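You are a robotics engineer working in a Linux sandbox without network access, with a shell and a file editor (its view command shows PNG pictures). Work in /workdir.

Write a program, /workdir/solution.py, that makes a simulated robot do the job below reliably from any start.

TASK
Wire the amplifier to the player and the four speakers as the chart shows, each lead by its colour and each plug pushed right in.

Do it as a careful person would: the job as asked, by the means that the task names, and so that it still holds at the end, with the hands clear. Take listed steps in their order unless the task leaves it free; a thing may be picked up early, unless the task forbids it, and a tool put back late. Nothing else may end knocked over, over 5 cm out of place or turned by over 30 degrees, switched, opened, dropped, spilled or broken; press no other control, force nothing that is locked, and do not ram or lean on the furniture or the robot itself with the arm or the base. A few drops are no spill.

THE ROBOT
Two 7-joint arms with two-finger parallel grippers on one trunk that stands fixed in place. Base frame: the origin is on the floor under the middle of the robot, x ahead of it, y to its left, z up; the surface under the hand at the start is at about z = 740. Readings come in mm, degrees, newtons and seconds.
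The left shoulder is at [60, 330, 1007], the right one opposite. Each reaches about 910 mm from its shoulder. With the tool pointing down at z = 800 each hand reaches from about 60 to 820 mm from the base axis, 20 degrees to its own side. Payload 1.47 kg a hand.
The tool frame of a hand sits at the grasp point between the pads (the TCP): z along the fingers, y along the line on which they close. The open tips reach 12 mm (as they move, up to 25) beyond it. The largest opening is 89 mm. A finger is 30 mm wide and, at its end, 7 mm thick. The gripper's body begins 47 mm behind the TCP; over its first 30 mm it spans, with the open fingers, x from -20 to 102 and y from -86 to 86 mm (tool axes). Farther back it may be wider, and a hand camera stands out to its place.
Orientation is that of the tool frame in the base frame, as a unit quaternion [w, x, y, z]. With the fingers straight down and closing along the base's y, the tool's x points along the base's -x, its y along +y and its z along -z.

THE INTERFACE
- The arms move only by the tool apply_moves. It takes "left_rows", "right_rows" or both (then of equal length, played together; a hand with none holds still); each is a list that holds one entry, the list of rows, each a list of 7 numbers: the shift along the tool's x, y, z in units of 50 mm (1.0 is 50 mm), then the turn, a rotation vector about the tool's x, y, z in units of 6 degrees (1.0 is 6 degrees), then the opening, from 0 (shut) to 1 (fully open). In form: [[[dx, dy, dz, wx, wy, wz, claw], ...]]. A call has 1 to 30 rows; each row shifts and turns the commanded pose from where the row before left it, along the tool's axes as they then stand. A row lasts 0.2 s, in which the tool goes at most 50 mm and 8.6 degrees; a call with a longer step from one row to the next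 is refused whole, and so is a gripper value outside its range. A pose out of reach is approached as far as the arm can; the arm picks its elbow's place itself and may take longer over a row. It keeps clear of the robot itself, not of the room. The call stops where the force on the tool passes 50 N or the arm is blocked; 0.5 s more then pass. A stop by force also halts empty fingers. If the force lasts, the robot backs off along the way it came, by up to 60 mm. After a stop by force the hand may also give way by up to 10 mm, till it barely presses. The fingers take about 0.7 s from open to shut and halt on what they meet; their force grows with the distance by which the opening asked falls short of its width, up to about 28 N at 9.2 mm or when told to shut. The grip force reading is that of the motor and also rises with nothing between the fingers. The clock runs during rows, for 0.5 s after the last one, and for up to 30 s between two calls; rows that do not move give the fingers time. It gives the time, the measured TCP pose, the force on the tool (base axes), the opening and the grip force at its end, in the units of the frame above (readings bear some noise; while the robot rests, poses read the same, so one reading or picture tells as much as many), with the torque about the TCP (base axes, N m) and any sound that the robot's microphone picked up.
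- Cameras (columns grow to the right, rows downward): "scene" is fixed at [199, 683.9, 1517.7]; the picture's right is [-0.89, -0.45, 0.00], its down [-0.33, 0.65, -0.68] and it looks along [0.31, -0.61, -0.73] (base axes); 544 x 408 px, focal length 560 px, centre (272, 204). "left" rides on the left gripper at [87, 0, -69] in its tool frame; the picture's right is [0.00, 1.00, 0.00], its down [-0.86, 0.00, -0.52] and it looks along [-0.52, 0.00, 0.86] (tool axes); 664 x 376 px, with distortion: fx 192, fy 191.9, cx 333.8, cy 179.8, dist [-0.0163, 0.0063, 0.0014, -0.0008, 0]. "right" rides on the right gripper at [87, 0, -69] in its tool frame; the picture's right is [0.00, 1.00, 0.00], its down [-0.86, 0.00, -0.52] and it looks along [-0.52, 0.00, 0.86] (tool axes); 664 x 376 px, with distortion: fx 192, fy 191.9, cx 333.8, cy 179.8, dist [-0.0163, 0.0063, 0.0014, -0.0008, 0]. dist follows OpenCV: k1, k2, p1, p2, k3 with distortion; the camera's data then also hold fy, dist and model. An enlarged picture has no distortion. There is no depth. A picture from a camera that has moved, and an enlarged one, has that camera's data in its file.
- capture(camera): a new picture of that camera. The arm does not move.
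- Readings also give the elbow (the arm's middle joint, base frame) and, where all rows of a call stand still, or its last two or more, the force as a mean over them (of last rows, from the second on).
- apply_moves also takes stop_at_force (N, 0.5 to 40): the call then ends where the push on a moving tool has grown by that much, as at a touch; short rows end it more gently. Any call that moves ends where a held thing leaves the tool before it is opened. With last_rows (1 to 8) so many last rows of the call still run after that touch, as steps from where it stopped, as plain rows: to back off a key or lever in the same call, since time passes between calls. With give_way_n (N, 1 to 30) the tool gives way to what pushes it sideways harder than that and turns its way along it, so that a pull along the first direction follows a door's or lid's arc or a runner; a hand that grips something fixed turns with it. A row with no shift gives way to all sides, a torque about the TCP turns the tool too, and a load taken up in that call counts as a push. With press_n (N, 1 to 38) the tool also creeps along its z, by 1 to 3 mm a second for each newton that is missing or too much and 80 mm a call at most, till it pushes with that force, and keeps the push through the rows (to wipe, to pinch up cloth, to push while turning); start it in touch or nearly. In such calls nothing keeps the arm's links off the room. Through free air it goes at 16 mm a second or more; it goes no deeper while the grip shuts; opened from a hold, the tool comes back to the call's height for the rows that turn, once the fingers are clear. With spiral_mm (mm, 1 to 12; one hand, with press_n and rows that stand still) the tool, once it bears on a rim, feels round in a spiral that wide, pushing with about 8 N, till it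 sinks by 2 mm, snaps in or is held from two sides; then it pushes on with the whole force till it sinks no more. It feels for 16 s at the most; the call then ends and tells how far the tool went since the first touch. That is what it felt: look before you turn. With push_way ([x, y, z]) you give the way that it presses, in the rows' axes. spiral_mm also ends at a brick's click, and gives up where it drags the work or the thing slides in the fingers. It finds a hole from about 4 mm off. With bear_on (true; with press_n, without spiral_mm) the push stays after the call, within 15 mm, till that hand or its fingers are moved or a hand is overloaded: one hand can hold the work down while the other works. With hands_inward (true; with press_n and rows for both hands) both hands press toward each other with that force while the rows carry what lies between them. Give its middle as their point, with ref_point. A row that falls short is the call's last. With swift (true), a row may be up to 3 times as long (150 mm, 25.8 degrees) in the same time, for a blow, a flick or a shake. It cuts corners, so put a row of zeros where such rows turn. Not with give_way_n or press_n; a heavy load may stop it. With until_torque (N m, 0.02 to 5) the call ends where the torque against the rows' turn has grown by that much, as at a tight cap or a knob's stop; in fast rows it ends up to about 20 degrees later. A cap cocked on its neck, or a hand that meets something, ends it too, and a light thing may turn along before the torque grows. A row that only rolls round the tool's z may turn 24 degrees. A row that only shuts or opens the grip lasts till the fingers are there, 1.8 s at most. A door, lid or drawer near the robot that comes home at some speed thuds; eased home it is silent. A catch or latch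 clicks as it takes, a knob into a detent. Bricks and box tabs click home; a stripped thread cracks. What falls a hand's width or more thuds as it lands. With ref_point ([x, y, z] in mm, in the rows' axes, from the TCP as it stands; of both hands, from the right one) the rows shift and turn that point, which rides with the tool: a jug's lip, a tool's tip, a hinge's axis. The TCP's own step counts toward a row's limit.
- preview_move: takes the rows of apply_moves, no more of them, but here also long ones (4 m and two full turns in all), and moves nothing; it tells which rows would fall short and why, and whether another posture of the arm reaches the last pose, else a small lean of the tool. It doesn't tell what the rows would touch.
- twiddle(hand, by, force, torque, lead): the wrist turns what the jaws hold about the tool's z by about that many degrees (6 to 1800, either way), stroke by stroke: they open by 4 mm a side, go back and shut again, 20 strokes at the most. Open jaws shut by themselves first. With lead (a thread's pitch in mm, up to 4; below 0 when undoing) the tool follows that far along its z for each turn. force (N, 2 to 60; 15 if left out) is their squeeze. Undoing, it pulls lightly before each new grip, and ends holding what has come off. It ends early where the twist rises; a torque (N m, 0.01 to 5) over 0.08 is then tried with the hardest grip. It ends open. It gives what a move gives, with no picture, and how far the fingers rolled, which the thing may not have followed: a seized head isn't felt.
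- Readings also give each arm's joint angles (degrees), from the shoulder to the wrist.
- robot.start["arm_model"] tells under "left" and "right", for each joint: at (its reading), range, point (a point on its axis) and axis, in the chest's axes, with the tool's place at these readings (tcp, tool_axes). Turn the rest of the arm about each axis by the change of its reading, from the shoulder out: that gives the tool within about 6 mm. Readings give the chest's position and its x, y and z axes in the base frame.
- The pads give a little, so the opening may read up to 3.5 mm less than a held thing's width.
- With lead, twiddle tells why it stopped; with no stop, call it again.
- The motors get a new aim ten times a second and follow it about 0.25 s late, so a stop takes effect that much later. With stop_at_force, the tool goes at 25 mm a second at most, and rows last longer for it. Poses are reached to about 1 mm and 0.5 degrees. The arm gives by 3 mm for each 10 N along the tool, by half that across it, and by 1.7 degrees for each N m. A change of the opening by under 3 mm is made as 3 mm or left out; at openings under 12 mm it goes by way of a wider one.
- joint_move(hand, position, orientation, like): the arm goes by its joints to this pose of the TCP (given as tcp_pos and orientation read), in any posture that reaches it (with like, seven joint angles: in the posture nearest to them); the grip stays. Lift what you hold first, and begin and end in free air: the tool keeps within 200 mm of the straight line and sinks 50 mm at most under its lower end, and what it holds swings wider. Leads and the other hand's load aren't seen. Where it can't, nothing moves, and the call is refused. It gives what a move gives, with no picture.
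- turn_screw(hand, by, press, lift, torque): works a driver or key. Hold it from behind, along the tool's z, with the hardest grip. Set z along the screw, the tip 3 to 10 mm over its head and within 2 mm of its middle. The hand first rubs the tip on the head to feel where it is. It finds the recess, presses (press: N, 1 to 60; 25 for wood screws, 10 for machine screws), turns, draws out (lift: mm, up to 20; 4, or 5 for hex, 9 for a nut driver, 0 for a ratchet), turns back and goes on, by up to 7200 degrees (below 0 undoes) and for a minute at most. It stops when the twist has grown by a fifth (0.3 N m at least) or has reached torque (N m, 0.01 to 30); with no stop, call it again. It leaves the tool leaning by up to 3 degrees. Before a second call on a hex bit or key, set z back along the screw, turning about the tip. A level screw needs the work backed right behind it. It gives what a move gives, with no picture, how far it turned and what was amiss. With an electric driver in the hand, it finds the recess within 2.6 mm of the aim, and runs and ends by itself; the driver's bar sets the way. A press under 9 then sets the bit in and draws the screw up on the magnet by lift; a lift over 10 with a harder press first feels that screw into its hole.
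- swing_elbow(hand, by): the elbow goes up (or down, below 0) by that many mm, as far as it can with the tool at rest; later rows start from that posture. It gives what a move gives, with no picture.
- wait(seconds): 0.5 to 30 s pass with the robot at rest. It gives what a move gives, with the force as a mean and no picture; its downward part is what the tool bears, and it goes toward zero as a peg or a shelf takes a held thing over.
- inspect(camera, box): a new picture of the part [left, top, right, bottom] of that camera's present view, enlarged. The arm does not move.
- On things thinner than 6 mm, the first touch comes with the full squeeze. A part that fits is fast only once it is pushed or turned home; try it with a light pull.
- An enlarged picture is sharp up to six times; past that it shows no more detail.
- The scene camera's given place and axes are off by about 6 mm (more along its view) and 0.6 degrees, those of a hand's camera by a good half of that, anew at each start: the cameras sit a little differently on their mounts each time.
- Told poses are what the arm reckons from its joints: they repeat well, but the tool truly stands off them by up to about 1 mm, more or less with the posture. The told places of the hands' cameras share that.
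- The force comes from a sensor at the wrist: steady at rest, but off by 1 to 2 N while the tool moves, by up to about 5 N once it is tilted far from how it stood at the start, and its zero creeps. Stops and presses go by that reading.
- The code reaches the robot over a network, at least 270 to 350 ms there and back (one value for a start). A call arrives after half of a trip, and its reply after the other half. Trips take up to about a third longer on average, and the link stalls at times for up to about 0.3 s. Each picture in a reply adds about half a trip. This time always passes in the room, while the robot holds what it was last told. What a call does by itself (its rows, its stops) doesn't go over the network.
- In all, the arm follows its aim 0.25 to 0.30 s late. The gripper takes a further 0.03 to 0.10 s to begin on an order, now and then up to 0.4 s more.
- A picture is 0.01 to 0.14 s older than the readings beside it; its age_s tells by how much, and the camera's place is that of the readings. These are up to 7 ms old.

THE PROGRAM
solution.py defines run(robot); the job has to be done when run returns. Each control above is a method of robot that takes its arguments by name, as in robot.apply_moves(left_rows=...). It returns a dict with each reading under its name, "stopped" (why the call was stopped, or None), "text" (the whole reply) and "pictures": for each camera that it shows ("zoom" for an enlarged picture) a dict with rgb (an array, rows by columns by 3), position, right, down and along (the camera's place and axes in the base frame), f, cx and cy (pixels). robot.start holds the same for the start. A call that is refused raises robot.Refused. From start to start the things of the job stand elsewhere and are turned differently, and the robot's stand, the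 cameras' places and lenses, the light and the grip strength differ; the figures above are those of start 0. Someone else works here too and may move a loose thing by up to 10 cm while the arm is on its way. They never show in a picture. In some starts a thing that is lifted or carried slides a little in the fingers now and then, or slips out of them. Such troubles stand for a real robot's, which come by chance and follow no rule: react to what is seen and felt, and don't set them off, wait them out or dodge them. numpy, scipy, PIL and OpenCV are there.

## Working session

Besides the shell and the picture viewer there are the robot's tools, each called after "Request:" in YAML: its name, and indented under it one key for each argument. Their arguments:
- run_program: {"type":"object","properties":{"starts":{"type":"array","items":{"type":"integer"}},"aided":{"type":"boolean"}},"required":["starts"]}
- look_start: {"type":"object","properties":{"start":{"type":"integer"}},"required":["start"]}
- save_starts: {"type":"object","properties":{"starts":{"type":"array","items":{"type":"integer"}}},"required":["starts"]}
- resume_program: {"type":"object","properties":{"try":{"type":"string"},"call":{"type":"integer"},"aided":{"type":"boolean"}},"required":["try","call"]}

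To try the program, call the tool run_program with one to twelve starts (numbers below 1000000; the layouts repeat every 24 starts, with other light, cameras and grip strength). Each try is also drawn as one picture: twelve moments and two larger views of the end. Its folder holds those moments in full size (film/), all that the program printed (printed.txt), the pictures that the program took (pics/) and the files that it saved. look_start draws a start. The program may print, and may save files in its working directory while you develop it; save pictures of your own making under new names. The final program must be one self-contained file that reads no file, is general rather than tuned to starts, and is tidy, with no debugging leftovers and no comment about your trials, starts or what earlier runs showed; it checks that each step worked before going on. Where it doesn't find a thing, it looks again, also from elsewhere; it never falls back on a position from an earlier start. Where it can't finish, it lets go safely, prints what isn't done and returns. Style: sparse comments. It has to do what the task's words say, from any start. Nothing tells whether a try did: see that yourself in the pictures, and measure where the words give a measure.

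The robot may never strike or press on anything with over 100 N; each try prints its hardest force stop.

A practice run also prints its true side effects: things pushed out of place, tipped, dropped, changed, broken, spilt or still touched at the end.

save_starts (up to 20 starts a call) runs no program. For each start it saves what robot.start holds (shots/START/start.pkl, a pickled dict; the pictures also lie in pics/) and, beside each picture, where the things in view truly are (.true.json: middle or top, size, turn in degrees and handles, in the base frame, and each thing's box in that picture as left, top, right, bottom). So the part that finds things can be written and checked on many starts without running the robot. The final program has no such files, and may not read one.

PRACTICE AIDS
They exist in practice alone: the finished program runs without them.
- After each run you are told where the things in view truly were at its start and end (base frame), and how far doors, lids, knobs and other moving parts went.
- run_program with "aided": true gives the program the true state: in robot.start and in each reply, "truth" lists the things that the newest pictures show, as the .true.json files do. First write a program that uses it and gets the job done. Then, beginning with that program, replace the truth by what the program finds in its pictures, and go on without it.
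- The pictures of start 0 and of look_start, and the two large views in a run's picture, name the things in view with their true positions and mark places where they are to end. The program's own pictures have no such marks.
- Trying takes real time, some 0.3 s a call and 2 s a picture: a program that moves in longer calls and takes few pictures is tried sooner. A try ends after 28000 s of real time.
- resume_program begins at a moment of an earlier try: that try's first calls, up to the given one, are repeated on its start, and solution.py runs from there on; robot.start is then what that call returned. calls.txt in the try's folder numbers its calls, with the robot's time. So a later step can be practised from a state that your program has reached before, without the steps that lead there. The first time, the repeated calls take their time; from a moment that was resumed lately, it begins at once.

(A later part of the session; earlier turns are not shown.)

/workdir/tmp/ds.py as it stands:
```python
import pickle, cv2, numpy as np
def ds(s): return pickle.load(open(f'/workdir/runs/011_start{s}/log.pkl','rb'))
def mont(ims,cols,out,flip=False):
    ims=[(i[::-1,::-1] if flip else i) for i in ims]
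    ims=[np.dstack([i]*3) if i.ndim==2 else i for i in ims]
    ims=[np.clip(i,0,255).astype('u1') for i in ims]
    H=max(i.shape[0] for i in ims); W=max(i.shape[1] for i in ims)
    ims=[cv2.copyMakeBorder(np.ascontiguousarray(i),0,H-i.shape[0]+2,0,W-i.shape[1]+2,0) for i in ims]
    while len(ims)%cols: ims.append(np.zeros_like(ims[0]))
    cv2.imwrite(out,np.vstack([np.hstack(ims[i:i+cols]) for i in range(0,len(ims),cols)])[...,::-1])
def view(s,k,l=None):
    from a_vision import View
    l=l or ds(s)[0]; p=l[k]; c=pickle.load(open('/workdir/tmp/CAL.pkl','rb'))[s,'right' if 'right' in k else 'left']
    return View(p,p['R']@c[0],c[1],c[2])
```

```bash
cd /workdir && sed -n 1,390p src/c_job.py
```

```text
# --------------------------------------------------------------------- job

TIME_LIMIT = 3600.0
STAND_OFF = 14.0
ON_CABLE = 39
SURE = 0.72  # a plug's likeness from which it is hardly ever something else

# Where a plug can be held, as (back, left): by the barrel, the pin or the cable.
HOLDS = [(back, 0) for back in (12, 8, 16, 29, 3, -8, -16, -22)] + list(product((-30, ON_CABLE), (0, 5.5, -5.5)))


@dataclass
class Grip:
    """A way to take a plug: the TCP sits back mm behind the barrel's middle and left mm beside it."""
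    hand: Hand
    yaw: float
    roll: float = 0.0
    back: float = ON_CABLE
    left: float = 0.0
    opening: float = 20.0
    flipped: bool = False  # the hand faces the other way than the plug
    direct: bool = False  # the plug can go straight to its socket
    crowded: bool = False  # a cable lies between the open fingers
    covered: bool = False  # a cable lies over the plug
    hazard: float = 0.0


@dataclass
class Effort:
    """What has been tried so far to get the next plug in."""
    failed_grips: list = field(default_factory=list)
    phantoms: list = field(default_factory=list)
    misses: int = 0  # tries since the plug was last in the fingers
    fumbles: int = 0  # tries that failed with the plug in the fingers
    moves: int = 0
    tugs: int = 0

    @property
    def pull(self):
        """How hard the held lead may pull before a move is given up."""
        return 3.5 + min(self.fumbles, 4)

    @property
    def rounds(self):
        return (len(self.failed_grips) + self.fumbles) // 3 + self.moves // 3


class Job:
    def __init__(self, robot):
        self.robot = robot
        self.hands = [Hand(robot, side) for side in ("left", "right")]
        self.hand = self.hands[0]
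        self.devices = {}
        self.backed_at = {}  # the x of each pushed device's face when the rail stopped it
        self.seated = set()
        self.last_seen = {}
        self.shoves = Counter()
        self.effort = Effort()

    @property
    def line(self):
        return max(self.backed_at.values(), default=None)

    def use(self, hand):
        for other in self.hands:
            if other is not hand:
                other.park()
        self.hand = hand
        return hand

    def easiest(self, poses):
        """(strain, hand, whole turn to add to the yaws) for going through these poses."""
        found = [(max(hand.strain(pos, yaw + turn) for pos, yaw in poses), hand, turn)
                 for hand in self.hands for turn in (0, 360, -360)]
        return min(found, key=lambda o: o[0] + 0.12 * (o[1] is not self.hand)
                   + abs(poses[0][1] + o[2] - o[1].yaw) / 5000)

    def vantage(self, pos, pitch):
        pos = np.array(pos, float)
        hand = min(self.hands, key=lambda h: max(np.linalg.norm((pos - h.shoulder)[:2]), 580) - 10 * (h is self.hand))
        self.use(hand).travel(pos, hand.forward_yaw(pos), pitch, FULL_OPENING)
        return hand

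    # ---- devices

    def survey(self):
        """Find all six devices, from further places where some do not show."""
        found = {}
        for x, y, z in ((410, 340, 290), (410, 90, 290), (410, -160, 290), (470, 450, 330), (470, 200, 330),
                        (470, -50, 330), (470, -280, 330), (330, 400, 260), (330, 100, 260), (330, -220, 260)):
            hand = self.vantage((x, y, TABLE + z), 22)
            view = hand.look(box((x - 50, x + 290), (y - 170, y + 170), [TABLE + 100]))
            seen = find_devices(view, np.arange(x - 110.0, x + 330), np.arange(y - 290.0, y + 290))
            for name, (device, quality) in seen.items():
                merit = quality - abs(device.y - y) / 1500
                if merit > found.get(name, (0, 0))[1]:
                    found[name] = device, merit
            note("survey", {n: (d.x, d.y, d.yaw, q) for n, (d, q) in seen.items()})  # DBG
            if len(found) == len(WIDTH):
                break
        self.devices.update({name: device for name, (device, _) in found.items()})
        if len(found) < len(WIDTH):
            raise Setback("not found: " + ", ".join(name for name in WIDTH if name not in found))

    def locate(self, name):
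        """A fresh, close look at one device."""
        old = self.devices[name]
        hand = self.vantage((old.x - 45, old.y, TABLE + 230), 15)
        view = hand.look(old.point([-45, -45, 100, 100], [-90, 90, -90, 90], TABLE + HEIGHT[name]))
        device, quality = fit_device(view, old)
        if quality < 0.86 or np.hypot(device.x - old.x, device.y - old.y) > 12:
            xs, ys = np.arange(old.x - 110, old.x + 150), np.arange(old.y - 170, old.y + 170)
            device, quality = find_devices(view, xs, ys).get(name, (None, 0))
        note("locate", name, device and (device.x, device.y, device.yaw), quality)  # DBG
        if device is None:
            self.survey()
        else:
            self.devices[name] = device
        return self.devices[name]

    def room(self, points, name=None, z=TABLE):
        """Level distance of points from the other devices that are taller than z."""
        return min((d.distance(points).min() for d in self.devices.values()
                    if d.name != name and TABLE + HEIGHT[d.name] > z), default=np.inf)

    def leeway(self, device, ys):
        """The gap to its neighbours that a device would have at the rail at each y."""
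        return np.min([np.full(np.shape(ys), 99.0)]
                      + [np.abs(ys - d.point(DEPTH / 2)[1]) - (WIDTH[d.name] + WIDTH[device.name]) / 2
                         for d in self.devices.values() if d.name != device.name and d.x > device.x - 40], 0)

    def is_backed(self, device):
        x = self.backed_at.get(device.name, self.line)
        return x is not None and device.x > x - 4.5 and abs(device.yaw) < 2.5

    def in_lane(self, device):
        return self.is_backed(device) or abs(device.yaw) < 19 and self.leeway(device, device.point(DEPTH / 2)[1]) > 2

    def slide_into_lane(self, name):
        """Take a device by its top and slide it in front of the nearest gap in the row."""
        start = self.devices[name]
        ys = start.y + np.arange(-250, 251)
        lane = ys[np.argmin(np.abs(ys - start.y) + 20 * np.maximum(0, 20 - self.leeway(start, ys)))]
        rim = np.linspace(0, 1, 9)[:, None, None]

        def sweep(a, b):
            for t in np.linspace(0.15, 1, 10):
                corners = Device(name, *((1 - t) * np.array(a) + t * np.array(b))).corners()
                yield rim * corners + (1 - rim) * np.roll(corners, 1, 0)

        for x in start.x - np.arange(0, 140, 10):
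            path = [(start.x, start.y, start.yaw), (x, start.y, start.yaw), (x, lane, 0.0)]
            least = min(3.0, self.room(start.corners(), name) - 1)
            if all(self.room(p, name) > least for a, b in zip(path, path[1:]) for p in sweep(a, b)):
                break
        holds = [(0, 40.0), (0, 20.0), (90, 40.0), (-90, 40.0)][0 if name in SPEAKERS else 2:]
        z = TABLE + HEIGHT[name] - 5
        plans = []
        for rank, (across, back) in enumerate(holds):
            poses = [(Device(name, *p).point(back, 0, z), p[2] + across) for p in path]
            fingers = [pos + box((-17, 0, 17), (-58, -40, 40, 58), [0]) @ tool_frame(yaw).T for pos, yaw in poses]
            tight = max(0, 2 - self.room(np.array(fingers), name, z - 20))
            strain, hand, turn = self.easiest(poses)
            plans.append((tight + 3 * max(strain - 0.7, 0) + 0.1 * rank, hand, [(p, a + turn) for p, a in poses]))
        _, hand, poses = min(plans, key=lambda plan: plan[0])
        note("slide", name, path, poses, [p[0] for p in plans])  # DBG
        self.use(hand).travel([*poses[0][0][:2], HOVER_Z], poses[0][1], 0, FULL_OPENING)
        hand.feel(poses[0][0], force=6)
        hand.stay(opening=60)
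        if hand.width < 66:
            raise Setback(f"{name} was not between the fingers")
        for pos, yaw in poses[1:]:
            hand.feel(pos, yaw, force=16)
        hand.stay(opening=min(hand.width + 12, FULL_OPENING))
        hand.withdraw()
        self.devices[name] = Device(name, *path[-1])

    def push_to_rail(self, name):
        """Push a device back with two fingertips till the rail stops it."""
        device, lean = self.devices[name], 6
        opening = min(WIDTH[name] - 26, FULL_OPENING)
        tips = tool_frame(0, lean) @ (-15, 0, finger_reach(opening))
        y = device.point(DEPTH / 2)[1]
        first = device.x - abs(np.tan(np.radians(device.yaw))) * (opening / 2 + 10 + abs(y - device.y)) - 8
        last = max(device.x + 70 if self.line is None else self.line + 14, first + 25)
        start, end = (np.array([x, y, TABLE + 56]) - tips for x in (first, last))
        _, hand, yaw = self.easiest([(start, 0), (end, 0)])
        self.use(hand).travel([*start[:2], HOVER_Z], yaw, lean, opening)
        hand.feel(start, force=8)
        if self.line is not None and last - first > 60:
            hand.feel(end - (40, 0, 0), force=10)
        touched = not hand.move(end, step=2.5, stop_at_force=10) and hand.reply["stopped"]
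        x = (hand.pos + tips)[0]
        note("pushed", name, x, bool(touched))  # DBG
        hand.move(hand.aim - (10, 0, 0))
        hand.withdraw()
        self.devices[name] = Device(name, x, y, 0.0)
        if touched:
            self.backed_at[name] = x
        else:
            raise Setback(f"{name} has not reached the rail")

    def line_up(self):
        """Stand the devices square against the rail, which takes the push of the plugs."""
        names = [name for name in WIDTH if self.shoves[name] < 7]
        for name in sorted(names, key=lambda n: self.devices[n].x):
            if not self.in_lane(self.devices[name]) and not self.in_lane(self.locate(name)):
                self.shoves[name] += 1
                self.slide_into_lane(name)
                self.locate(name)
        for name in sorted(names, key=lambda n: (n != "AMPLIFIER", -self.devices[n].y)):
            if not self.is_backed(self.devices[name]):
                self.shoves[name] += 1
                self.push_to_rail(name)

    def check_row(self):
        """See whether a device has moved, and put it back."""
        row = sorted(self.devices.values(), key=lambda d: d.y)
        hand = self.vantage((np.median([d.x for d in row]) - 90, (row[0].y + row[-1].y) / 2, TABLE + 320), 22)
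        moved = []
        for half in (row[:3], row[3:]):
            view = hand.look(np.vstack([d.corners(TABLE + HEIGHT[d.name]) for d in half]))
            for old in half:
                new, quality = fit_device(view, old)
                _log("    row " + _f((old.name, new.x - old.x, new.y - old.y, new.yaw - old.yaw, quality)))  # DBG
                if quality < 0.65 or np.hypot(new.x - old.x, new.y - old.y) > 10 or abs(new.yaw - old.yaw) > 6:
                    moved.append(old.name)
        for name in moved:
            self.locate(name)
        self.line_up()

    # ---- finding plugs

    def socket(self, end):
        return self.devices[end[0]].point(0, end[1], SOCKET_Z)

    def open_ends(self, colour):
        return [end for end in CHART[colour] if (colour, end) not in self.seated]

    def taken_sockets(self, colour):
        return [self.socket(end) for end in CHART[colour] if (colour, end) in self.seated]

    def overhang(self, point):
        """1 under the cables that hang from the plugs that are in, falling to 0 away from them."""
        offsets = [np.abs(self.socket(end) - point) for _, end in self.seated]
        return max((np.clip((130 - x) / 40, 0, 1) * np.clip((60 - y) / 20, 0, 1) for x, y, _ in offsets), default=0)

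    def mask(self, view):
        """Hide the devices, whose panels mirror the leads."""
        for device in self.devices.values():
            view.hide(np.vstack([device.corners(), device.corners(TABLE + HEIGHT[device.name])]))
        return view

    def loose_plugs(self, view, colour, xs, ys):
        """The likely loose plugs of a colour in a view, best first."""
        row = [device.y for device in self.devices.values()]
        plugs = [p for p in find_plugs(view, colour, xs, ys) if p.score > SURE or min(row) < p.pos[1] < max(row)]
        for socket in self.taken_sockets(colour):
            seen = view.along_ray(socket - (BARREL, 0, 0), TABLE + RADIUS)
            plugs = [p for p in plugs if np.linalg.norm(p.pos - seen) > 22]
        for plug in plugs:
            plug.score -= 0.25 * sum(np.linalg.norm(plug.pos - p) < 15 for p in self.effort.phantoms)
        return sorted((p for p in plugs if p.score > 0.35), key=lambda p: -p.score)

    def view_table(self, x, y):
        hand = self.vantage((x + 30, y, TABLE + 220), -10)
        return self.mask(hand.look(box((x - 150, x + 145), (y - 210, y + 210), [TABLE])))

    def search(self, colour, wanted):
        """The loose plugs of a lead and a view of the table round them."""
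        x, y = self.line - 150, self.devices["AMPLIFIER"].y - 50
        places = [(x, y), (x - 70, y), (x, y + 230), (x, y - 230), (x - 70, y + 250), (x - 70, y - 250)]
        if colour in self.last_seen:
            places.insert(0, (min(x, self.last_seen[colour][0] + 50), self.last_seen[colour][1]))
        best = [], None
        for x, y in places:
            x = max(x, 270)
            view = self.view_table(x, y)
            plugs = self.loose_plugs(view, colour, np.arange(x - 200, self.line), np.arange(y - 300, y + 300))[:wanted]
            note("search", colour, [(p.pos[:2], p.yaw, p.score) for p in plugs])  # DBG
            if sum(p.score for p in plugs) > sum(p.score for p in best[0]):
                best = plugs, view
            if len(plugs) == wanted and plugs[-1].score > SURE:
                break
        plugs = [p for p in best[0] if p.score > SURE] or best[0][:1]
        if plugs:
            self.last_seen[colour] = np.mean([p.pos for p in plugs], 0)
        return plugs, best[1]

    def pair_up(self, colour, plugs):
        """The plug to take next and its socket, so that the lead ends up without a loop."""
        plugs = sorted(plugs, key=lambda p: -p.pos[0])
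        plug = plugs[self.effort.rounds % len(plugs)]
        if len(plugs) == 2:
            way = heading(plugs[0].yaw) + heading(plugs[1].yaw)
            is_left = np.cross(way, 2 * plug.pos - plugs[0].pos - plugs[1].pos)[2] > 0
        else:
            is_left = plug.yaw < 0
        return plug, (max if is_left else min)(self.open_ends(colour), key=lambda end: self.socket(end)[1])

    def measure(self, colour, plug, hand, yaw):
        """The plug's pose from two close views, the second with the camera over it."""
        above = np.array([*plug.pos[:2], HOVER_Z])

        def awkward(pos):
            return max(hand.strain(pos, yaw) - 0.75, 0) * 4 + max(pos[0] - self.line, 210 - pos[0], 0) / 20

        aside = min((above + 20 * heading(yaw) + side * left_of(yaw) for side in (85, -85)),
                    key=lambda pos: awkward(pos) + pos[0] / 500)
        ahead = min((67, 50, 30, 10), key=lambda d: awkward(above + d * heading(yaw)) - d / 100)
        views, sights = [], []
        for pos in (aside, above + ahead * heading(yaw)):
            self.use(hand).travel(pos, yaw, 0, 30)
            view = self.mask(hand.look(plug.pos + box((-56, 56), (-60, 60), [0]) @ tool_frame(yaw).T))
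            xs, ys = (np.arange(v - 75, v + 75) for v in plug.pos[:2])
            near = [p for p in self.loose_plugs(view, colour, xs, ys) if np.linalg.norm(p.pos - plug.pos) < 36]
            if not near:
                self.effort.phantoms.append(plug.pos)
                raise Setback(f"the {colour} plug is not where it was")
            views.append(view)
            sights.append(near)
        top = min(sights[1], key=lambda p: np.linalg.norm(p.pos - plug.pos) - 50 * p.score)
        fitted = max((triangulate(views, colour, (side, top)) for side in sights[0]),
                     key=lambda p: p.score - p.pos[2] / 200)
        note("measure", colour, plug.pos, top.pos, fitted)  # DBG
        flanks = views[1].sample(views[1].inks(CHART), fitted.strip(np.arange(-10, 11), (-4.8, 4.8))).mean()
        if fitted.score + 0.4 * flanks < 0.6 or fitted.pos[2] > TABLE + 32 and fitted.pos[0] > self.line - 50:
            self.effort.phantoms.append(plug.pos)
            raise Setback(f"the {colour} plug does not show as a loose one")
        if fitted.pos[2] < TABLE + RADIUS + 2.3 and abs(fitted.pitch) < 11:
            level = Plug(views[1].along_ray(fitted.pos, TABLE + RADIUS), fitted.yaw)
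            fitted = fit_plug(views[1:], colour, level, (0.5, 0.5, 0, 1, 0))
        return fitted, views[1]

    # ---- handling plugs

    def clash(self, pos, frame, opening):
        """How far the hand at this pose would reach into a device or a plug that is in."""
        points = pos + hand_outline(opening) @ frame.T
        gaps = [np.maximum(d.distance(points), points[:, 2] - TABLE - HEIGHT[d.name]) for d in self.devices.values()]
        gaps += [np.maximum(Plug(self.socket(end) - (BARREL, 0, 0), 0).distance(points),
                            points[:, 2] - SOCKET_Z - RADIUS) for _, end in self.seated]
        return max(0, 3.5 - np.min(gaps))

    def crowding(self, colour, plug, view):
        """A function that rates what lies in the way of the fingers at a hold, and between them."""
        xs, ys = (np.arange(v - 80, v + 80) for v in plug.pos[:2])
        neighbours = [fit_plug([view], c, p, (1, 1, 0, 4, 0)) for c in CHART for p in find_plugs(view, c, xs, ys)
                      if c != colour or plug.distance(view.along_ray(p.pos, plug.pos[2])) > 2]
        own, any_lead = view.inks([colour]), view.inks(CHART)
        foreign, tied = view.inks(set(CHART) - {colour, "white"}), view.inks({c for c, _ in self.seated})

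        @lru_cache(None)
        def rate(back, left, opening):
            along, sides = np.arange(-16, 17, 2) - back, np.arange(-opening / 2 - 8, opening / 2 + 9)
            inside = np.abs(sides) <= opening / 2
            beside = np.abs(sides + left) > (4.5 if back > 35 else 7.7)
            inner, outer = (plug.strip(along, sides[part] + left) for part in (inside & beside, ~inside))
            between = view.sample(any_lead, inner).mean()
            cost = 2 * between + 3 * view.sample(any_lead, outer).mean()
            cost += 4 * (view.sample(tied, inner).mean() + view.sample(tied, outer).mean())
            cost += 6 * view.sample(foreign, plug.strip(along, (-3, 0, 3))).mean()
            cost += sum(max(0, 0.5 - p.distance(outer).min()) + (p.distance(inner).min() < 0)
                        for p in neighbours if p.score > 0.5)
            if back > 20:
                cost += 2 * (1 - view.sample(own, plug.strip(along, np.arange(-4, 5))).max(1).mean())
            return cost, between > 0.04
        return rate

    def choose_grip(self, colour, plug, socket, view=None):
        """The best hold on the plug; without a view, as if nothing lay near it."""
        rate = self.crowding(colour, plug, view) if view else lambda *_: (0, False)
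        covered = bool(view) and lies_under(view, colour, plug)
        postures = ((23, 0), (18, 0), (18, 9), (18, -9), (18, 14), (18, -14))
        grips = []
        for (back, left), (opening, roll), flipped in product(HOLDS, postures, (False, True)):
            if roll and abs(back) >= 30:
                continue
            yaw = plug.yaw + 180 * flipped
            frame = tool_frame(yaw, 0, roll)
            pos = plug.point(-back, left) - 22 * frame[:, 2]
            hazard, crowded = rate(back, left, opening)
            hazard += self.clash(pos, frame, opening)
            cost = hazard + 0.08 * (opening < 20) + abs(back - 12) / 60 + abs(left) / 40
            cost += abs(roll) / 12 + 2 * (roll != 0 and back > 25)
            cost += 0.9 * sum(abs(g.back - back) < 9 for g in self.effort.failed_grips)
            may_go_direct = not (flipped or covered) and 8 <= back <= 16
            for direct in (False, True)[:1 + may_go_direct]:
```

```bash
cd /workdir && sed -n 391,766p src/c_job.py
```

```text
                strain, hand, turn = self.easiest([(pos, yaw)] + [(socket - (PIN_TIP + back - 12, 0, 0), 0)] * direct)
                total = cost + 0.5 * strain + 5 * (strain > 1) + 0.3 * flipped
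                total += 0.9 * crowded if direct else 1.2 + 0.3 * self.effort.moves
                grip = Grip(hand, yaw + turn, roll, back, left, opening, flipped, direct, crowded, covered, hazard)
                grips.append((total, grip))
        cost, grip = min(grips, key=lambda g: g[0])
        note("grip", cost, grip.hand.side, [v for v in vars(grip).values()][1:6], [k for k, v in list(vars(grip).items())[6:10] if v], 'z%.2f' % grip.hazard)  # DBG
        return grip

    def take(self, plug, grip):
        """Close the fingers on the plug. Gives its middle in the tool frame."""
        hand = self.use(grip.hand)
        pitch = np.clip(plug.pitch, -15, 15) * (-1 if grip.flipped else 1)
        frame = tool_frame(grip.yaw, pitch, grip.roll)
        down = frame[:, 2]
        depth = 5.0 if abs(grip.back) >= 30 else 2.4 if grip.crowded else 4.2
        tips = plug.point(-grip.back, grip.left) + depth * down
        lowest = tips[2] - np.abs(frame[2, :2]) @ (15, grip.opening / 2 + 7)
        pos = tips - (finger_reach(grip.opening) + max(TABLE + 0.5 - lowest, 0)) * down
        hand.travel([*(pos - 22 * down)[:2], HOVER_Z], grip.yaw, 0, grip.opening)
        hand.feel(pos - 22 * down, grip.yaw, pitch, grip.roll, force=5)
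        if not hand.move(pos, step=3, stop_at_force=4):
            hand.move(hand.pos - 0.3 * down)
        if hand.pos[2] > pos[2] + 3.5:
            raise Setback("a finger landed on something")
        hand.stay(opening=0)
        if hand.width > 13:
            hand.stay(opening=grip.opening)
            hand.move(hand.aim - max(pos[2] + 2.0 - hand.pos[2], 0.5) * down)
            hand.stay(opening=0)
        if not (10.5 if -10 < grip.back < 20 else 1.5) < hand.width < 13:
            raise Setback(f"the fingers closed to {hand.width:.1f} mm")
        return (plug.pos - hand.pos) @ hand.frame * (1, 0, 1)

    def lay_down(self, colour, plug, held, grip, views, socket):
        """Put the held plug on a clear piece of table near where it lay, turned toward the devices.
        One that lies under another lead is first drawn along the table."""
        hand, low = grip.hand, grip.covered and self.effort.moves % 2 == 0
        ahead = hand.yaw - 180 * grip.flipped
        clutter = [view.clutter() for view in views]
        foreign = [view.inks(set(CHART) - {colour}) for view in views]
        fingers = box(range(-16, 17, 4), range(-18, 19, 4), [21]) @ hand.frame.T

        spots = []
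        for dx, dy, part in product(range(-90, 91, 15), range(-90, 91, 15), (0,) if low else (1, 0.5, 0)):
            turn = -part * np.clip(wrap(ahead), -110, 110)
            spot, frame = np.array([*plug.pos[:2] + (dx, dy), TABLE + RADIUS]), tool_frame(hand.yaw + turn)
            pos = spot - frame @ held
            zone = spot + box(range(-36, 33, 4), range(-24, 25, 4), [-4]) @ tool_frame(ahead + turn + 180).T
            cost = 12 * share_of(views, clutter, zone) + np.hypot(dx, dy) / 200 + 0.3 * (1 - part)
            cost += np.linalg.norm(spot - socket + (150, 0, 0)) / 300 + max(0, 72 - self.room(spot)) / 8
            cost += 1.5 * self.overhang(spot)
            cost += 6 * max(0, hand.strain(pos, hand.yaw + turn) - 0.7) + self.clash(pos, frame, 23)
            cost += 0.6 * min(self.easiest([(spot, wrap(ahead + turn)), (socket - (PIN_TIP, 0, 0), 0)])[0], 2)
            cost += 9 * (grip.covered and np.hypot(dx, dy) < 28)
            if low:
                cost += np.hypot(dx, dy) * share_of(views, foreign, np.linspace(hand.pos, pos, 8)[:, None] + fingers)
            spots.append((cost, pos, hand.yaw + turn))
        cost, pos, yaw = min(spots, key=lambda spot: spot[0])
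        note("lay down", cost, pos, yaw)  # DBG
        self.effort.moves += 1
        self.shift_to(hand, pos, hand.aim[2] + 1.5 if low else max(hand.aim[2], TABLE + 90), yaw, hand.roll * low)

    def shift_to(self, hand, pos, height, yaw, roll):
        """Take what the hand holds toward pos, as far as its cable allows, and set it down."""
        hand.feel([*hand.aim[:2], height], force=self.effort.pull)
        if not hand.move([*pos[:2], height], yaw, 0, roll, step=5, stop_at_force=self.effort.pull):
            hand.give_slack()
        hand.move([*hand.aim[:2], pos[2] + 0.3], step=4, stop_at_force=3)
        hand.stay(opening=min(hand.width + 10, 22))
        hand.withdraw()

    def free_stretch(self, colour, path, view):
        """The first stretch along a cable that the fingers can get at, and how far along it lies."""
        own, any_lead = view.ink(colour), view.inks(CHART)
        along, flanks = np.arange(-16, 17, 2), np.r_[-24:-5, 6:25]
        stretches = []
        for i in range(4, min(len(path) - 3, 46)):
            dx, dy, _ = path[i + 3] - path[i - 3]
            stretch = Plug(path[i], np.degrees(np.arctan2(dy, dx)))
            cost = 12 * view.sample(any_lead, stretch.strip(along, flanks)).mean() + i / 25
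            cost += 4 * (1 - view.sample(own, stretch.strip(along, np.arange(-3, 4))).max(1).mean())
            cost += self.overhang(stretch.pos) + max(0, 75 - self.room(stretch.pos)) / 8
            stretches.append((cost, stretch, 5.0 * i))
        cost, stretch, length = min(stretches, key=lambda found: found[0], default=(np.inf, None, None))
        note("stretch", cost, stretch, length)  # DBG
        if cost > 4:
            raise Setback(f"no free stretch of the {colour} cable shows")
        return stretch, length

    def pull_target(self, colour, origin, stretch, length, view):
        """Where to take a stretch of cable, length mm from its end at origin, to draw that end onto clear table."""
        clutter, patch = [view.clutter()], box(range(-28, 29, 4), range(-28, 29, 4), [0])
        home = np.mean([self.socket(end)[1] for end in CHART[colour]])
        spots = []
        for way, gain in product(heading(np.arange(60, 301, 10)), (-40, 0, 30, 60, 90)):
            end, spot = origin + max(gain, 0) * way, origin + (gain + length) * way
            cost = 4 * share_of([view], clutter, end + patch) + 3 * share_of([view], clutter, spot + patch)
            cost += self.overhang(end) + max(0, 90 - self.room(end)) / 25 + max(0, 75 - self.room(spot)) / 8
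            cost += 6 * max(0, self.easiest([(spot, 90)])[0] - 0.7) + max(0, self.line - 275 - spot[0]) / 5
            cost += np.linalg.norm(spot - stretch.pos) / 250 + max(0, abs(spot[1] - home) - 120) / 150 - gain / 70
            cost += sum(max(0, np.linalg.norm(spot - socket) + length - CABLE_LENGTH) / 10
                        for socket in self.taken_sockets(colour))
            spots.append((cost, spot))
        note("pull", min(spots, key=lambda found: found[0]))  # DBG
        return min(spots, key=lambda found: found[0])[1]

    def tug(self, colour, plug):
        """Draw a plug that cannot be taken where it lies, or cannot be seen, out by its cable."""
        self.effort = replace(self.effort, phantoms=[], misses=0, tugs=self.effort.tugs + 1)
        if not plug and not self.taken_sockets(colour):
            raise Setback(f"no {colour} plug in sight")
        start = plug or Plug(self.taken_sockets(colour)[0] - (BARREL + 10, 0, 0), 0)
        view = self.view_table(max(self.line - 150, 270), start.pos[1])
        path = follow_cable(view, colour, view.along_ray(start.point(-BOOT), TABLE + 2), start.yaw + 180)
        path = path if plug else path[::-1]
        stretch, length = self.free_stretch(colour, path, view)
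        spot = self.pull_target(colour, path[0], stretch, length, view)
        plans = []
        for yaw in (stretch.yaw, wrap(stretch.yaw + 180)):
            strain, hand, turn = self.easiest([(p, yaw) for p in (stretch.pos + 60 * heading(yaw), stretch.pos, spot)])
            plans.append((strain + self.clash(stretch.pos + 22 * UP, tool_frame(yaw), 20), hand, yaw + turn))
        _, hand, yaw = min(plans, key=lambda plan: plan[0])
        self.use(hand).travel([*(stretch.pos + 60 * heading(yaw))[:2], HOVER_Z], yaw, 0, 30)
        close = hand.look(stretch.pos + box((-50, 50), (-50, 50), [0]))
        stretch = fit_cable(close, colour, Plug(stretch.pos, yaw))
        note("cable", stretch)  # DBG
        if stretch.score < 0.5:
            raise Setback(f"the {colour} cable is not where it was")
        self.take(Plug(stretch.point(ON_CABLE), stretch.yaw), Grip(hand, stretch.yaw))
        self.shift_to(hand, [*spot[:2], hand.aim[2] + 2], hand.aim[2] + 25, hand.yaw, 0)

    def carry(self, hand, held, socket, yaw):
        """Bring the pin to just before its socket."""
        tip = held - (PIN_TIP, 0, 0)
        pos = socket - STAND_OFF * heading(yaw) - tool_frame(yaw) @ tip
        z, feel = pos[2] + 30, partial(hand.feel, force=self.effort.pull)
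        feel([*hand.aim[:2], z])
        if hand.aim[0] > pos[0] - 10:
            feel([pos[0] - 10, hand.aim[1], z])
        feel([pos[0] - 8, pos[1], z], yaw, 0, 0)
        if abs(hand.reading("joint angles")[6]) > 170:
            # Turning a little too far swings the elbow and leaves the wrist some play.
            hand.move(yaw=yaw + 6 * np.sign(hand.sign * hand.wrist(pos, yaw)))
        feel(pos, yaw)
        if not 10.5 < hand.width < 13:
            raise Setback("the plug slipped out")

    def sight(self, hand, colour, held, socket):
        """The socket's place and how far the held barrel has slid, seen between the fingers."""
        top = hand.pos + hand.frame @ (held - (BARREL, 0, RADIUS))
        view = hand.look([top - 12 * UP, socket + (0, 14, 16), socket + (0, -14, 16)])
        ring, quality = fit_socket(view, socket, hand.yaw, hand.between_fingers(view))
        slip, clear = barrel_end(view, colour, top, -hand.frame[:, 0], np.arange(-10, 12, 0.2))
        note("sight", ring - socket, quality, "slip", slip, clear)  # DBG
        return (ring if quality > 0.15 else None), (slip if clear > 0.25 else None)

    def press(self, hand, force, rows, **options):
        """Push the plug on with that force. True if it was heard to snap in."""
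        hand.stay(rows, press_n=force, push_way=[-1, 0, 0], **options)
        return "snap" in hand.reply["text"]

    def release(self, hand):
        self.press(hand, 1, 6, give_way_n=1)
        hand.stay(opening=24)
        hand.withdraw()

    def insert(self, hand, colour, held, socket):
        """Line the pin up by sight and push it in. Gives the socket's place and whether it snapped."""
        ring, slip = self.sight(hand, colour, held, socket)
        if ring is None:
            raise Setback("the socket does not show")
        if slip is None or abs(slip + 1) > 3.5 + 0.5 * self.effort.fumbles:
            raise Setback("the plug has shifted in the fingers")
        way, tip = heading(hand.yaw), held - (PIN_TIP + slip, 0, 0)
        hand.go(hand.aim + ring - 4 * way - (hand.pos + hand.frame @ tip), step=5)

        def depth():
            return (hand.pos + hand.frame @ tip - ring) @ way

        snapped = self.press(hand, 10, 10)
        note("depth", depth())  # DBG
        if not snapped and depth() < 4.5:
            on_rim = depth()
            hand.move(hand.aim - 8 * way)
            snapped = self.press(hand, 12, 5, spiral_mm=5)
            note("spiral", depth())  # DBG
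            if not snapped and depth() < min(on_rim + 2, 3):
                hand.feel(hand.aim - 20 * way)
                raise Setback("the pin did not find its socket")
        for force in (20, 26):
            if not snapped:
                snapped = self.press(hand, force, 9, give_way_n=1.5, ref_point=held.tolist())
                note("depth", depth(), hand.pitch)  # DBG
        self.release(hand)
        return ring, snapped

    def push_home(self, hand, ring, gap):
        """Push a plug that is part way in by its shoulder, where the fingers cannot slide."""
        pos = ring - (gap + 2 * BARREL + 18) * heading(hand.yaw) + 21 * UP
        hand.go([*pos[:2], hand.aim[2]], pitch=0, roll=0, opening=22)
        hand.feel(pos, force=6)
        hand.stay(opening=0)
        snapped = False
        for force in (18, 28, 37):
            if not snapped and 2 < hand.width < 13:
                snapped = self.press(hand, force, 9, give_way_n=1.5, ref_point=[0, 0, 21])
        self.release(hand)
        return snapped

    def wipe(self, hand, ring):
        """Stroke down the panel on both sides of a plug, to free a cable that is pinched under it."""
        way, lean, opening = heading(hand.yaw), 10, 17
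        pos = ring + 12 * UP - 6 * way - tool_frame(hand.yaw, lean) @ (-15, 0, finger_reach(opening))
        hand.go([*pos[:2], hand.aim[2]], pitch=lean, roll=0, opening=opening)
        hand.feel(pos)
        hand.move(pos + 10 * way, step=1, stop_at_force=2.5)
        hand.move(hand.aim - 34 * UP, step=3, stop_at_force=8)
        hand.move(hand.aim - 5 * way)
        hand.withdraw()
        hand.go(hand.aim - 8 * way, pitch=0)

    def plug_gap(self, view, colour, socket, yaw):
        """The socket's place and how far a plug of that colour stands out of it; None if there is none."""
        ring, quality = fit_socket(view, socket, yaw)
        ring = ring if quality > 0.25 else socket
        end, clear = barrel_end(view, colour, ring + RADIUS * UP, heading(yaw), np.arange(-16, 3, 0.2))
        barrel = Plug(ring + 3 * UP, yaw).strip(np.arange(end - 20, end - 3), (-3, 3))
        body = view.sample(view.ink(colour), barrel).mean(0).min()
        note("gap", colour, -end, clear, body, "ring", ring - socket, quality)  # DBG
        return ring, (-end if clear > 0.2 and body > 0.4 else None)

    def secure(self, hand, colour, end, ring, snapped):
        """Look at a socket from above, push its plug home if it stands out, and record whether it is in."""
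        self.seated.discard((colour, end))
        for pushes in range(4):
            view = hand.look(ring + box((-45, 10), (-25, 25), [0]))
            ring, gap = self.plug_gap(view, colour, ring, hand.yaw)
            note("RESULT", colour, end, snapped, gap)  # DBG
            if gap is None:
                return
            pinched = pushes < 2 and cable_under(view, colour, ring)
            if gap < (0.7 if pinched else 2.2 if snapped else 1.5):
                self.seated.add((colour, end))
                return
            if pinched:
                self.wipe(hand, ring)
            snapped = self.push_home(hand, ring, gap) or snapped
        raise Setback(f"the {colour} plug will not go right in")

    def review(self, colour, end):
        was_in = (colour, end) in self.seated
        for again in (False, True)[:1 + was_in]:
            device = self.locate(end[0]) if again else self.devices[end[0]]
            socket = self.socket(end)
            _, hand, turn = self.easiest([(socket - (45, 0, 0), 0), (socket - (20, 0, 0), 0)])
            self.use(hand).travel([socket[0] - 28, socket[1], HOVER_Z], turn + device.yaw, 0, 24)
            self.secure(hand, colour, end, socket, was_in)
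            if (colour, end) in self.seated:
                return

    def deliver(self, colour, end, plug, held, grip, views):
        """Plug in what the hand holds, or lay it down for a better hold."""
        hand, socket = grip.hand, self.socket(end)
        shallow = finger_reach(hand.width) - held[2] < 3
        if not grip.direct or shallow and self.effort.moves < 3:
            self.lay_down(colour, plug, held, grip, views, socket)
            return
        try:
            self.carry(hand, held, socket, 360 * round((grip.yaw - plug.yaw) / 360) + self.devices[end[0]].yaw)
            ring, snapped = self.insert(hand, colour, held, socket)
        except Setback:
            if hand.width > 3:
                self.lay_down(colour, plug, held, grip, views, socket)
            raise
        self.secure(hand, colour, end, ring, snapped)
        if (colour, end) not in self.seated:
            raise Setback(f"the {colour} plug did not stay in")
        self.effort = Effort()

    def connect(self, colour):
        """One try at getting one more plug of this lead in, or to a better place."""
        effort = self.effort
        effort.misses += 1
        plugs, table = self.search(colour, len(self.open_ends(colour)))
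        plug, end = self.pair_up(colour, plugs) if plugs else (None, None)
        if effort.misses > 2:
            self.tug(colour, plug)
            return
        if not plug:
            raise Setback(f"no loose {colour} plug in sight")
        device = self.locate(end[0])
        if not self.is_backed(device):
            self.line_up()
            return
        socket = self.socket(end)
        grip = self.choose_grip(colour, plug, socket)
        plug, close = self.measure(colour, plug, grip.hand, grip.yaw)
        grip = self.choose_grip(colour, plug, socket, close)
        if grip.hazard > 2.5 + 0.7 * effort.tugs:
            self.tug(colour, plug)
            return
        try:
            held = self.take(plug, grip)
        except Setback:
            effort.failed_grips.append(grip)
            raise
        note("held", held, grip.hand.width)  # DBG
        effort.misses = 0
        try:
            self.deliver(colour, end, plug, held, grip, (table, close))
        except Setback as setback:
            effort.fumbles += 1
            effort.misses = 2 * isinstance(setback, Snag)
            raise

    # ---- the whole job

    def let_go(self):
        """Put down what the hand holds and take it clear."""
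        hand = self.hand
        if hand.opening < hand.width - 1 or hand.opening == 0:
            if 2 < hand.width < 14 and hand.aim[2] > TABLE + 35:
                if hand.aim[0] > self.line - 70:
                    hand.move(hand.aim - (45, 0, 0), step=5, stop_at_force=5)
                hand.move([*hand.aim[:2], TABLE + 28], step=5, stop_at_force=3)
            hand.stay(opening=min(hand.width + 11, FULL_OPENING))
        hand.withdraw()

    def attempt(self, step, *args):
        if self.hand.reply["time_s"] > TIME_LIMIT:
            return False
        try:
            step(*args)
            return True
        except (Setback, self.robot.Refused) as setback:
            print("Setback:", setback)
            self.let_go()
            return False

    def tidy_row(self):
        return any(self.attempt(self.check_row) for _ in range(4))

    def wire(self, colour):
        self.effort = Effort()
        for _ in range(14):
            if not self.open_ends(colour):
                return
            self.tidy_row()
            if not self.attempt(self.connect, colour):
                self.tidy_row()
                for end in self.open_ends(colour):
                    self.attempt(self.review, colour, end)

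    def run(self):
        ready = all(any(self.attempt(self.use(hand).calibrate) for _ in range(2)) for hand in self.hands[::-1])
        ready = ready and any(self.attempt(self.survey) for _ in range(2))
        ready = ready and (self.attempt(self.line_up) or self.tidy_row() or self.line is not None)
        for _ in range(3 * ready):
            for colour in CHART:
                self.wire(colour)
            self.tidy_row()
            for colour, end in sorted(self.seated, key=lambda plug: self.socket(plug[1])[1]):
                self.attempt(self.review, colour, end)
            if len(self.seated) == 2 * len(CHART):
                break
        for hand in self.hands:
            hand.park()
        for colour in CHART:
            for name, _ in self.open_ends(colour):
                print(f"Not done: the {colour} lead is not plugged into {name}.")
        note("END", len(self.seated), _time.time() - _T0)  # DBG


def run(robot):
    Job(robot).run()
```

```bash
cd /workdir && cat tmp/lg.sh; cat tmp/vw.py; ls runs | tail -15; python tmp/sm.py '027_start110' -f | cut -c1-230 | head -80
```

```text
#!/bin/bash
# lg.sh run t0 t1
awk -v a=$2 -v b=$3 '{ if (match($0,/^    [lr] t[0-9]+/)) t=substr($2,2)+0; if (t>=a && t<=b) print }' /workdir/runs/$1/log.txt | grep -v "^    row" | sed "s/ j[-0-9,]* / /; s/ aim([^)]*)//; s/'stop_at_force'/saf/; s/, 'push_way': \[-1, 0, 0\]//; s/the force on the tool changed by as much as was asked.*/FORCE/" | cut -c1-${4:-230}
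import sys, pickle, cv2, numpy as np
sys.path[:0]=['/workdir/tmp','/workdir/src']
from ds import mont
import glob
def rundir(r): return r if '/' in r else glob.glob('/workdir/runs/%s'%r)[0]
def views(run,most=600):
    out={}
    with open(rundir(run)+'/views.pkl','rb') as f:
        while len(out)<most:
            try: v=pickle.load(f)
            except Exception: break
            out[v[0]]=v
    return out
def getview(V,n):
    from a_vision import View
    _,p,sh,roll,cast,pos,frame,w,side=V[n]; p=dict(p); p['rgb']=cv2.imdecode(p['rgb'],1); v=View(p,sh,roll,cast); v.tcp,v.frame,v.width=pos,frame,w; return v
if __name__=='__main__':
    ims=[]
    for a in sys.argv[1:]:
        if 'start' in a: V=views(a); tag=a; continue
        im=cv2.imdecode(V[int(a)][1]['rgb'],1)[::-1,::-1].copy(); cv2.putText(im,tag[4:]+' '+a,(3,16),0,.55,(255,255,0),2); ims.append(im)
    if len(ims)>6: ims=[cv2.resize(i,None,fx=.7,fy=.7,interpolation=cv2.INTER_AREA) for i in ims]
    mont(ims,2 if len(ims)<=6 else 3,'/workdir/tmp/m0.png')
026_start97
026_start98
026_start99
027_start100
027_start103
027_start108
027_start109
027_start110
027_start111
027_start112
027_start113
027_start114
027_start115
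027_start116
027_start117
== 027_start110
   cal0.38 cal0.43 push:AMP push:RL push:FR
  [102] blue S v9 ((420.9,158.4,747.3),-117.2,-3.3,0.86) g0.15 l (242.3,0,8,0,18) (direct) z0.00 h21.0/12.0 s0.60 d8.8 d14.5 R(T,0.00)
  [179] blue S v17 ((371.6,192.2,746.7),-73.9,-3.9,0.85) g0.27 l (285.5,0,12,0,23) (direct) z0.00 h21.1/11.7 s-0.40 d8.9 d10.9 d17.6 R(T,0.20)
  [250] red S v25 ((430.1,44.1,745.1),73.5,1.19,0.79) g0.90 l (73.0,-9,12,0,18) (direct) z0.00 h22.0/11.7 LAY0.81
  [300] red S v31 ((388.8,57.0,744.7),78.1,0.03,0.80) g0.07 l (78.4,0,12,0,23) (direct) z0.00 h20.0/11.7 s-0.20 d8.9 d11.3 d17.6 R(T,0.20)
  [358] red S v39 ((342.9,16.4,745.4),56.2,1.26,0.81) g0.00 l (55.7,0,12,0,23) (direct) z0.00 h20.8/12.0 s-0.00 d9.7 d15.3 R(T,0.20)
  [415] yellow S v47 ((372.9,17.2,747.1),113.3,-6.0,0.70) g2.00 r (-245.7,0,12,0,23) (crowded,covered) z0.80 h22.3/11.1 LAY3.0 <left the tool>
  [475] yellow S v53 ((377.8,23.2,747.0),113.2,-4.1,0.70) g2.38 r (-247.3,0,-30,5.5,23) (covered) z0.04 h19.6/3.6 LAY1.31
  [541] yellow S v59 ((399.5,3.4,748.7),101.5,-17.3,0.81) g0.68 r (-258.5,0,8,0,18) (direct) z0.22 h22.0/12.0 LAY1.23
  [604] yellow S v65 ((310.1,-69.6,744.8),142.1,1.39,0.81) g0.09 l (143.0,0,16,0,23) (direct) z0.02 h21.1/12.0 s1.00 d9.2 d15.9 R(T,1.40)
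  [677] yellow S v73 ((448.8,28.9,745.1),-33.9,-0.17,0.80) g0.83 r (-33.5,9,12,0,18) (direct) z0.00 h22.8/11.1 LAY1.18
  [734] yellow S v79 ((416.2,-47.9,745.8),28.9,2.45,0.70) g2.07 r (28.9,0,-22,0,23) (covered) z0.00 h20.6/11.7 LAY0.71 <CAUGHT(405.6,-57.7,848.5)(0.10,0.20,-0.80)> <CAUGHT(408.1,-53.2,855.4)(0.70,0.30,-1.10)> push:PLA
  [811] yellow S v86 ((389.7,-65.3,749.6),1.51,-16.9,0.49) g1.92 r (1.51,0,12,0,23) (covered) z0.12 h21.3/10.8 LAY0.88 push:PLA
  [874] yellow S v93 ((412.8,-89.5,749.1),-4.4,-16.4,0.84) g3.7 r (-4.4,0,8,0,23) (direct,crowded) z2.74 TUG0.95/115.0 pull(-0.45,(237.7,44.2,742.0)) push:AMP push:PLA
  [984] yellow S v103 ((339.0,51.7,746.2),-23.6,-4.8,0.79) g0.00 r (-24.7,0,12,0,23) (direct) z0.00 h20.9/11.7 s-0.40 d8.3 d10.9 d17.4 R(T,0.00)
  [1054] white S v111 ((347.8,96.5,745.4),-78.2,-2.93,0.86) g0.28 r (-78.0,0,12,0,23) (direct) z0.00 h21.1/11.1 s-0.00 d6.7 d8.7 d17.0 R(T,0.60)
  [1122] white S v119 ((302.2,91.7,745.4),-85.7,-2.99,0.89) g0.00 r (-87.8,0,12,0,23) (direct) z0.00 h20.9/11.1 s0.20 d9.2 d14.8 R(T,-0.20)
  [1184] green S v127 ((230.8,58.5,745.8),-178.0,1.32,0.75) g0.08 l (182.2,0,12,0,18) (direct) z0.00 h20.5/11.1 s0.40 d8.1 d14.5 R(T,0.00)
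  [1273] green SSSSSSS !!no loose green plug in sight(v138) R(F,None)
  [1310] green SSSSSSS !!no loose green plug in sight(v150) R(F,None)
  [1350] green SSSSSSS TUGinf/None !!no free stretch of the green cable shows(v163) R(F,None)
  [1393] green SSSSSSS !!no loose green plug in sight(v175) R(F,None)
  [1426] green SSSSSSS !!no loose green plug in sight(v187) R(F,None)
  [1462] green SSSSSSS TUGinf/None !!no free stretch of the green cable shows(v200) R(F,None)
  [1504] green SSSSSSS !!no loose green plug in sight(v212) R(F,None)
  [1540] green SSSSSSS !!no loose green plug in sight(v224) R(F,None)
  [1579] green SSSSSSS TUGinf/None !!no free stretch of the green cable shows(v237) R(F,None)
  [1623] green SSSSSSS !!no loose green plug in sight(v249) R(F,None)
  [1656] green SSSSSSS !!no loose green plug in sight(v261) R(F,None)
  [1694] green SSSSSSS TUGinf/None !!no free stretch of the green cable shows(v274) R(F,None)
  [1732] green SSSSSSS !!no loose green plug in sight(v286) R(F,None)
  [1766] purple S v295 ((290.9,13.0,745.2),94.2,-1.10,0.82) g0.12 r (-265.6,0,12,0,23) (direct) z0.00 h20.8/12.0 s-2.20 d9.8 d11.6 d18.1 R(T,0.00)
  [1857] purple S v303 ((260.0,-38.2,747.1),93.3,-2.91,0.85) g0.00 l (92.6,0,12,0,23) (direct) z0.00 h20.4/11.7 s-0.00 d8.0 d9.6 d15.9 R(T,0.20)...........
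  [1977] green SSSSSSS !!no loose green plug in sight(v327) R(F,None)
  [2015] green SSSSSSS !!no loose green plug in sight(v339) R(F,None)
  [2051] green SSSSSSS TUGinf/None !!no free stretch of the green cable shows(v352) R(F,None)
  [2095] green SSSSSSS !!no loose green plug in sight(v364) R(F,None)
  [2133] green SSSSSSS !!no loose green plug in sight(v376) R(F,None)
  [2168] green SSSSSSS TUGinf/None !!no free stretch of the green cable shows(v389) R(F,None)
  [2209] green SSSSSSS !!no loose green plug in sight(v401) R(F,None)
  [2247] green SSSSSSS !!no loose green plug in sight(v413) R(F,None)
  [2283] green SSSSSSS TUGinf/None !!no free stretch of the green cable shows(v426) R(F,None)
  [2327] green SSSSSSS !!no loose green plug in sight(v438) R(F,None)
  [2364] green SSSSSSS !!no loose green plug in sight(v450) R(F,None)
  [2400] green SSSSSSS TUGinf/None !!no free stretch of the green cable shows(v463) R(F,None)
  [2441] green SSSSSSS !!no loose green plug in sight(v475) R(F,None)
  [2477] green SSSSSSS !!no loose green plug in sight(v487) R(F,None) R(T,0.00)..........
  [2564] green SSSSSSS !!no loose green plug in sight(v512) R(F,None)
  [2601] green SSSSSSS !!no loose green plug in sight(v524) R(F,None)
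  [2638] green SSSSSSS TUGinf/None !!no free stretch of the green cable shows(v537) R(F,None)
  [2681] green SSSSSSS !!no loose green plug in sight(v549) R(F,None)
  [2718] green SSSSSSS !!no loose green plug in sight(v561) R(F,None)
  [2755] green SSSSSSS TUGinf/None !!no free stretch of the green cable shows(v574) R(F,None)
  [2797] green SSSSSSS !!no loose green plug in sight(v586) R(F,None)
  [2836] green SSSSSSS !!no loose green plug in sight(v598) R(F,None)
  [2872] green SSSSSSS TUGinf/None !!no free stretch of the green cable shows(v611) R(F,None)
  [2916] green SSSSSSS !!no loose green plug in sight(v623) R(F,None)
  [2949] green SSSSSSS !!no loose green plug in sight(v635) R(F,None)
  [2985] green SSSSSSS TUGinf/None !!no free stretch of the green cable shows(v648) R(F,None)
  [3028] green SSSSSSS !!no loose green plug in sight(v660) R(F,None)
  [3062] green SSSSSSS !!no loose green plug in sight(v672) R(F,None) R(T,0.00).......... !!Not done: the green lead is not plugged into AMPLIFIER.(v688) END [3135] 11
   attempts 60 lay 7
```

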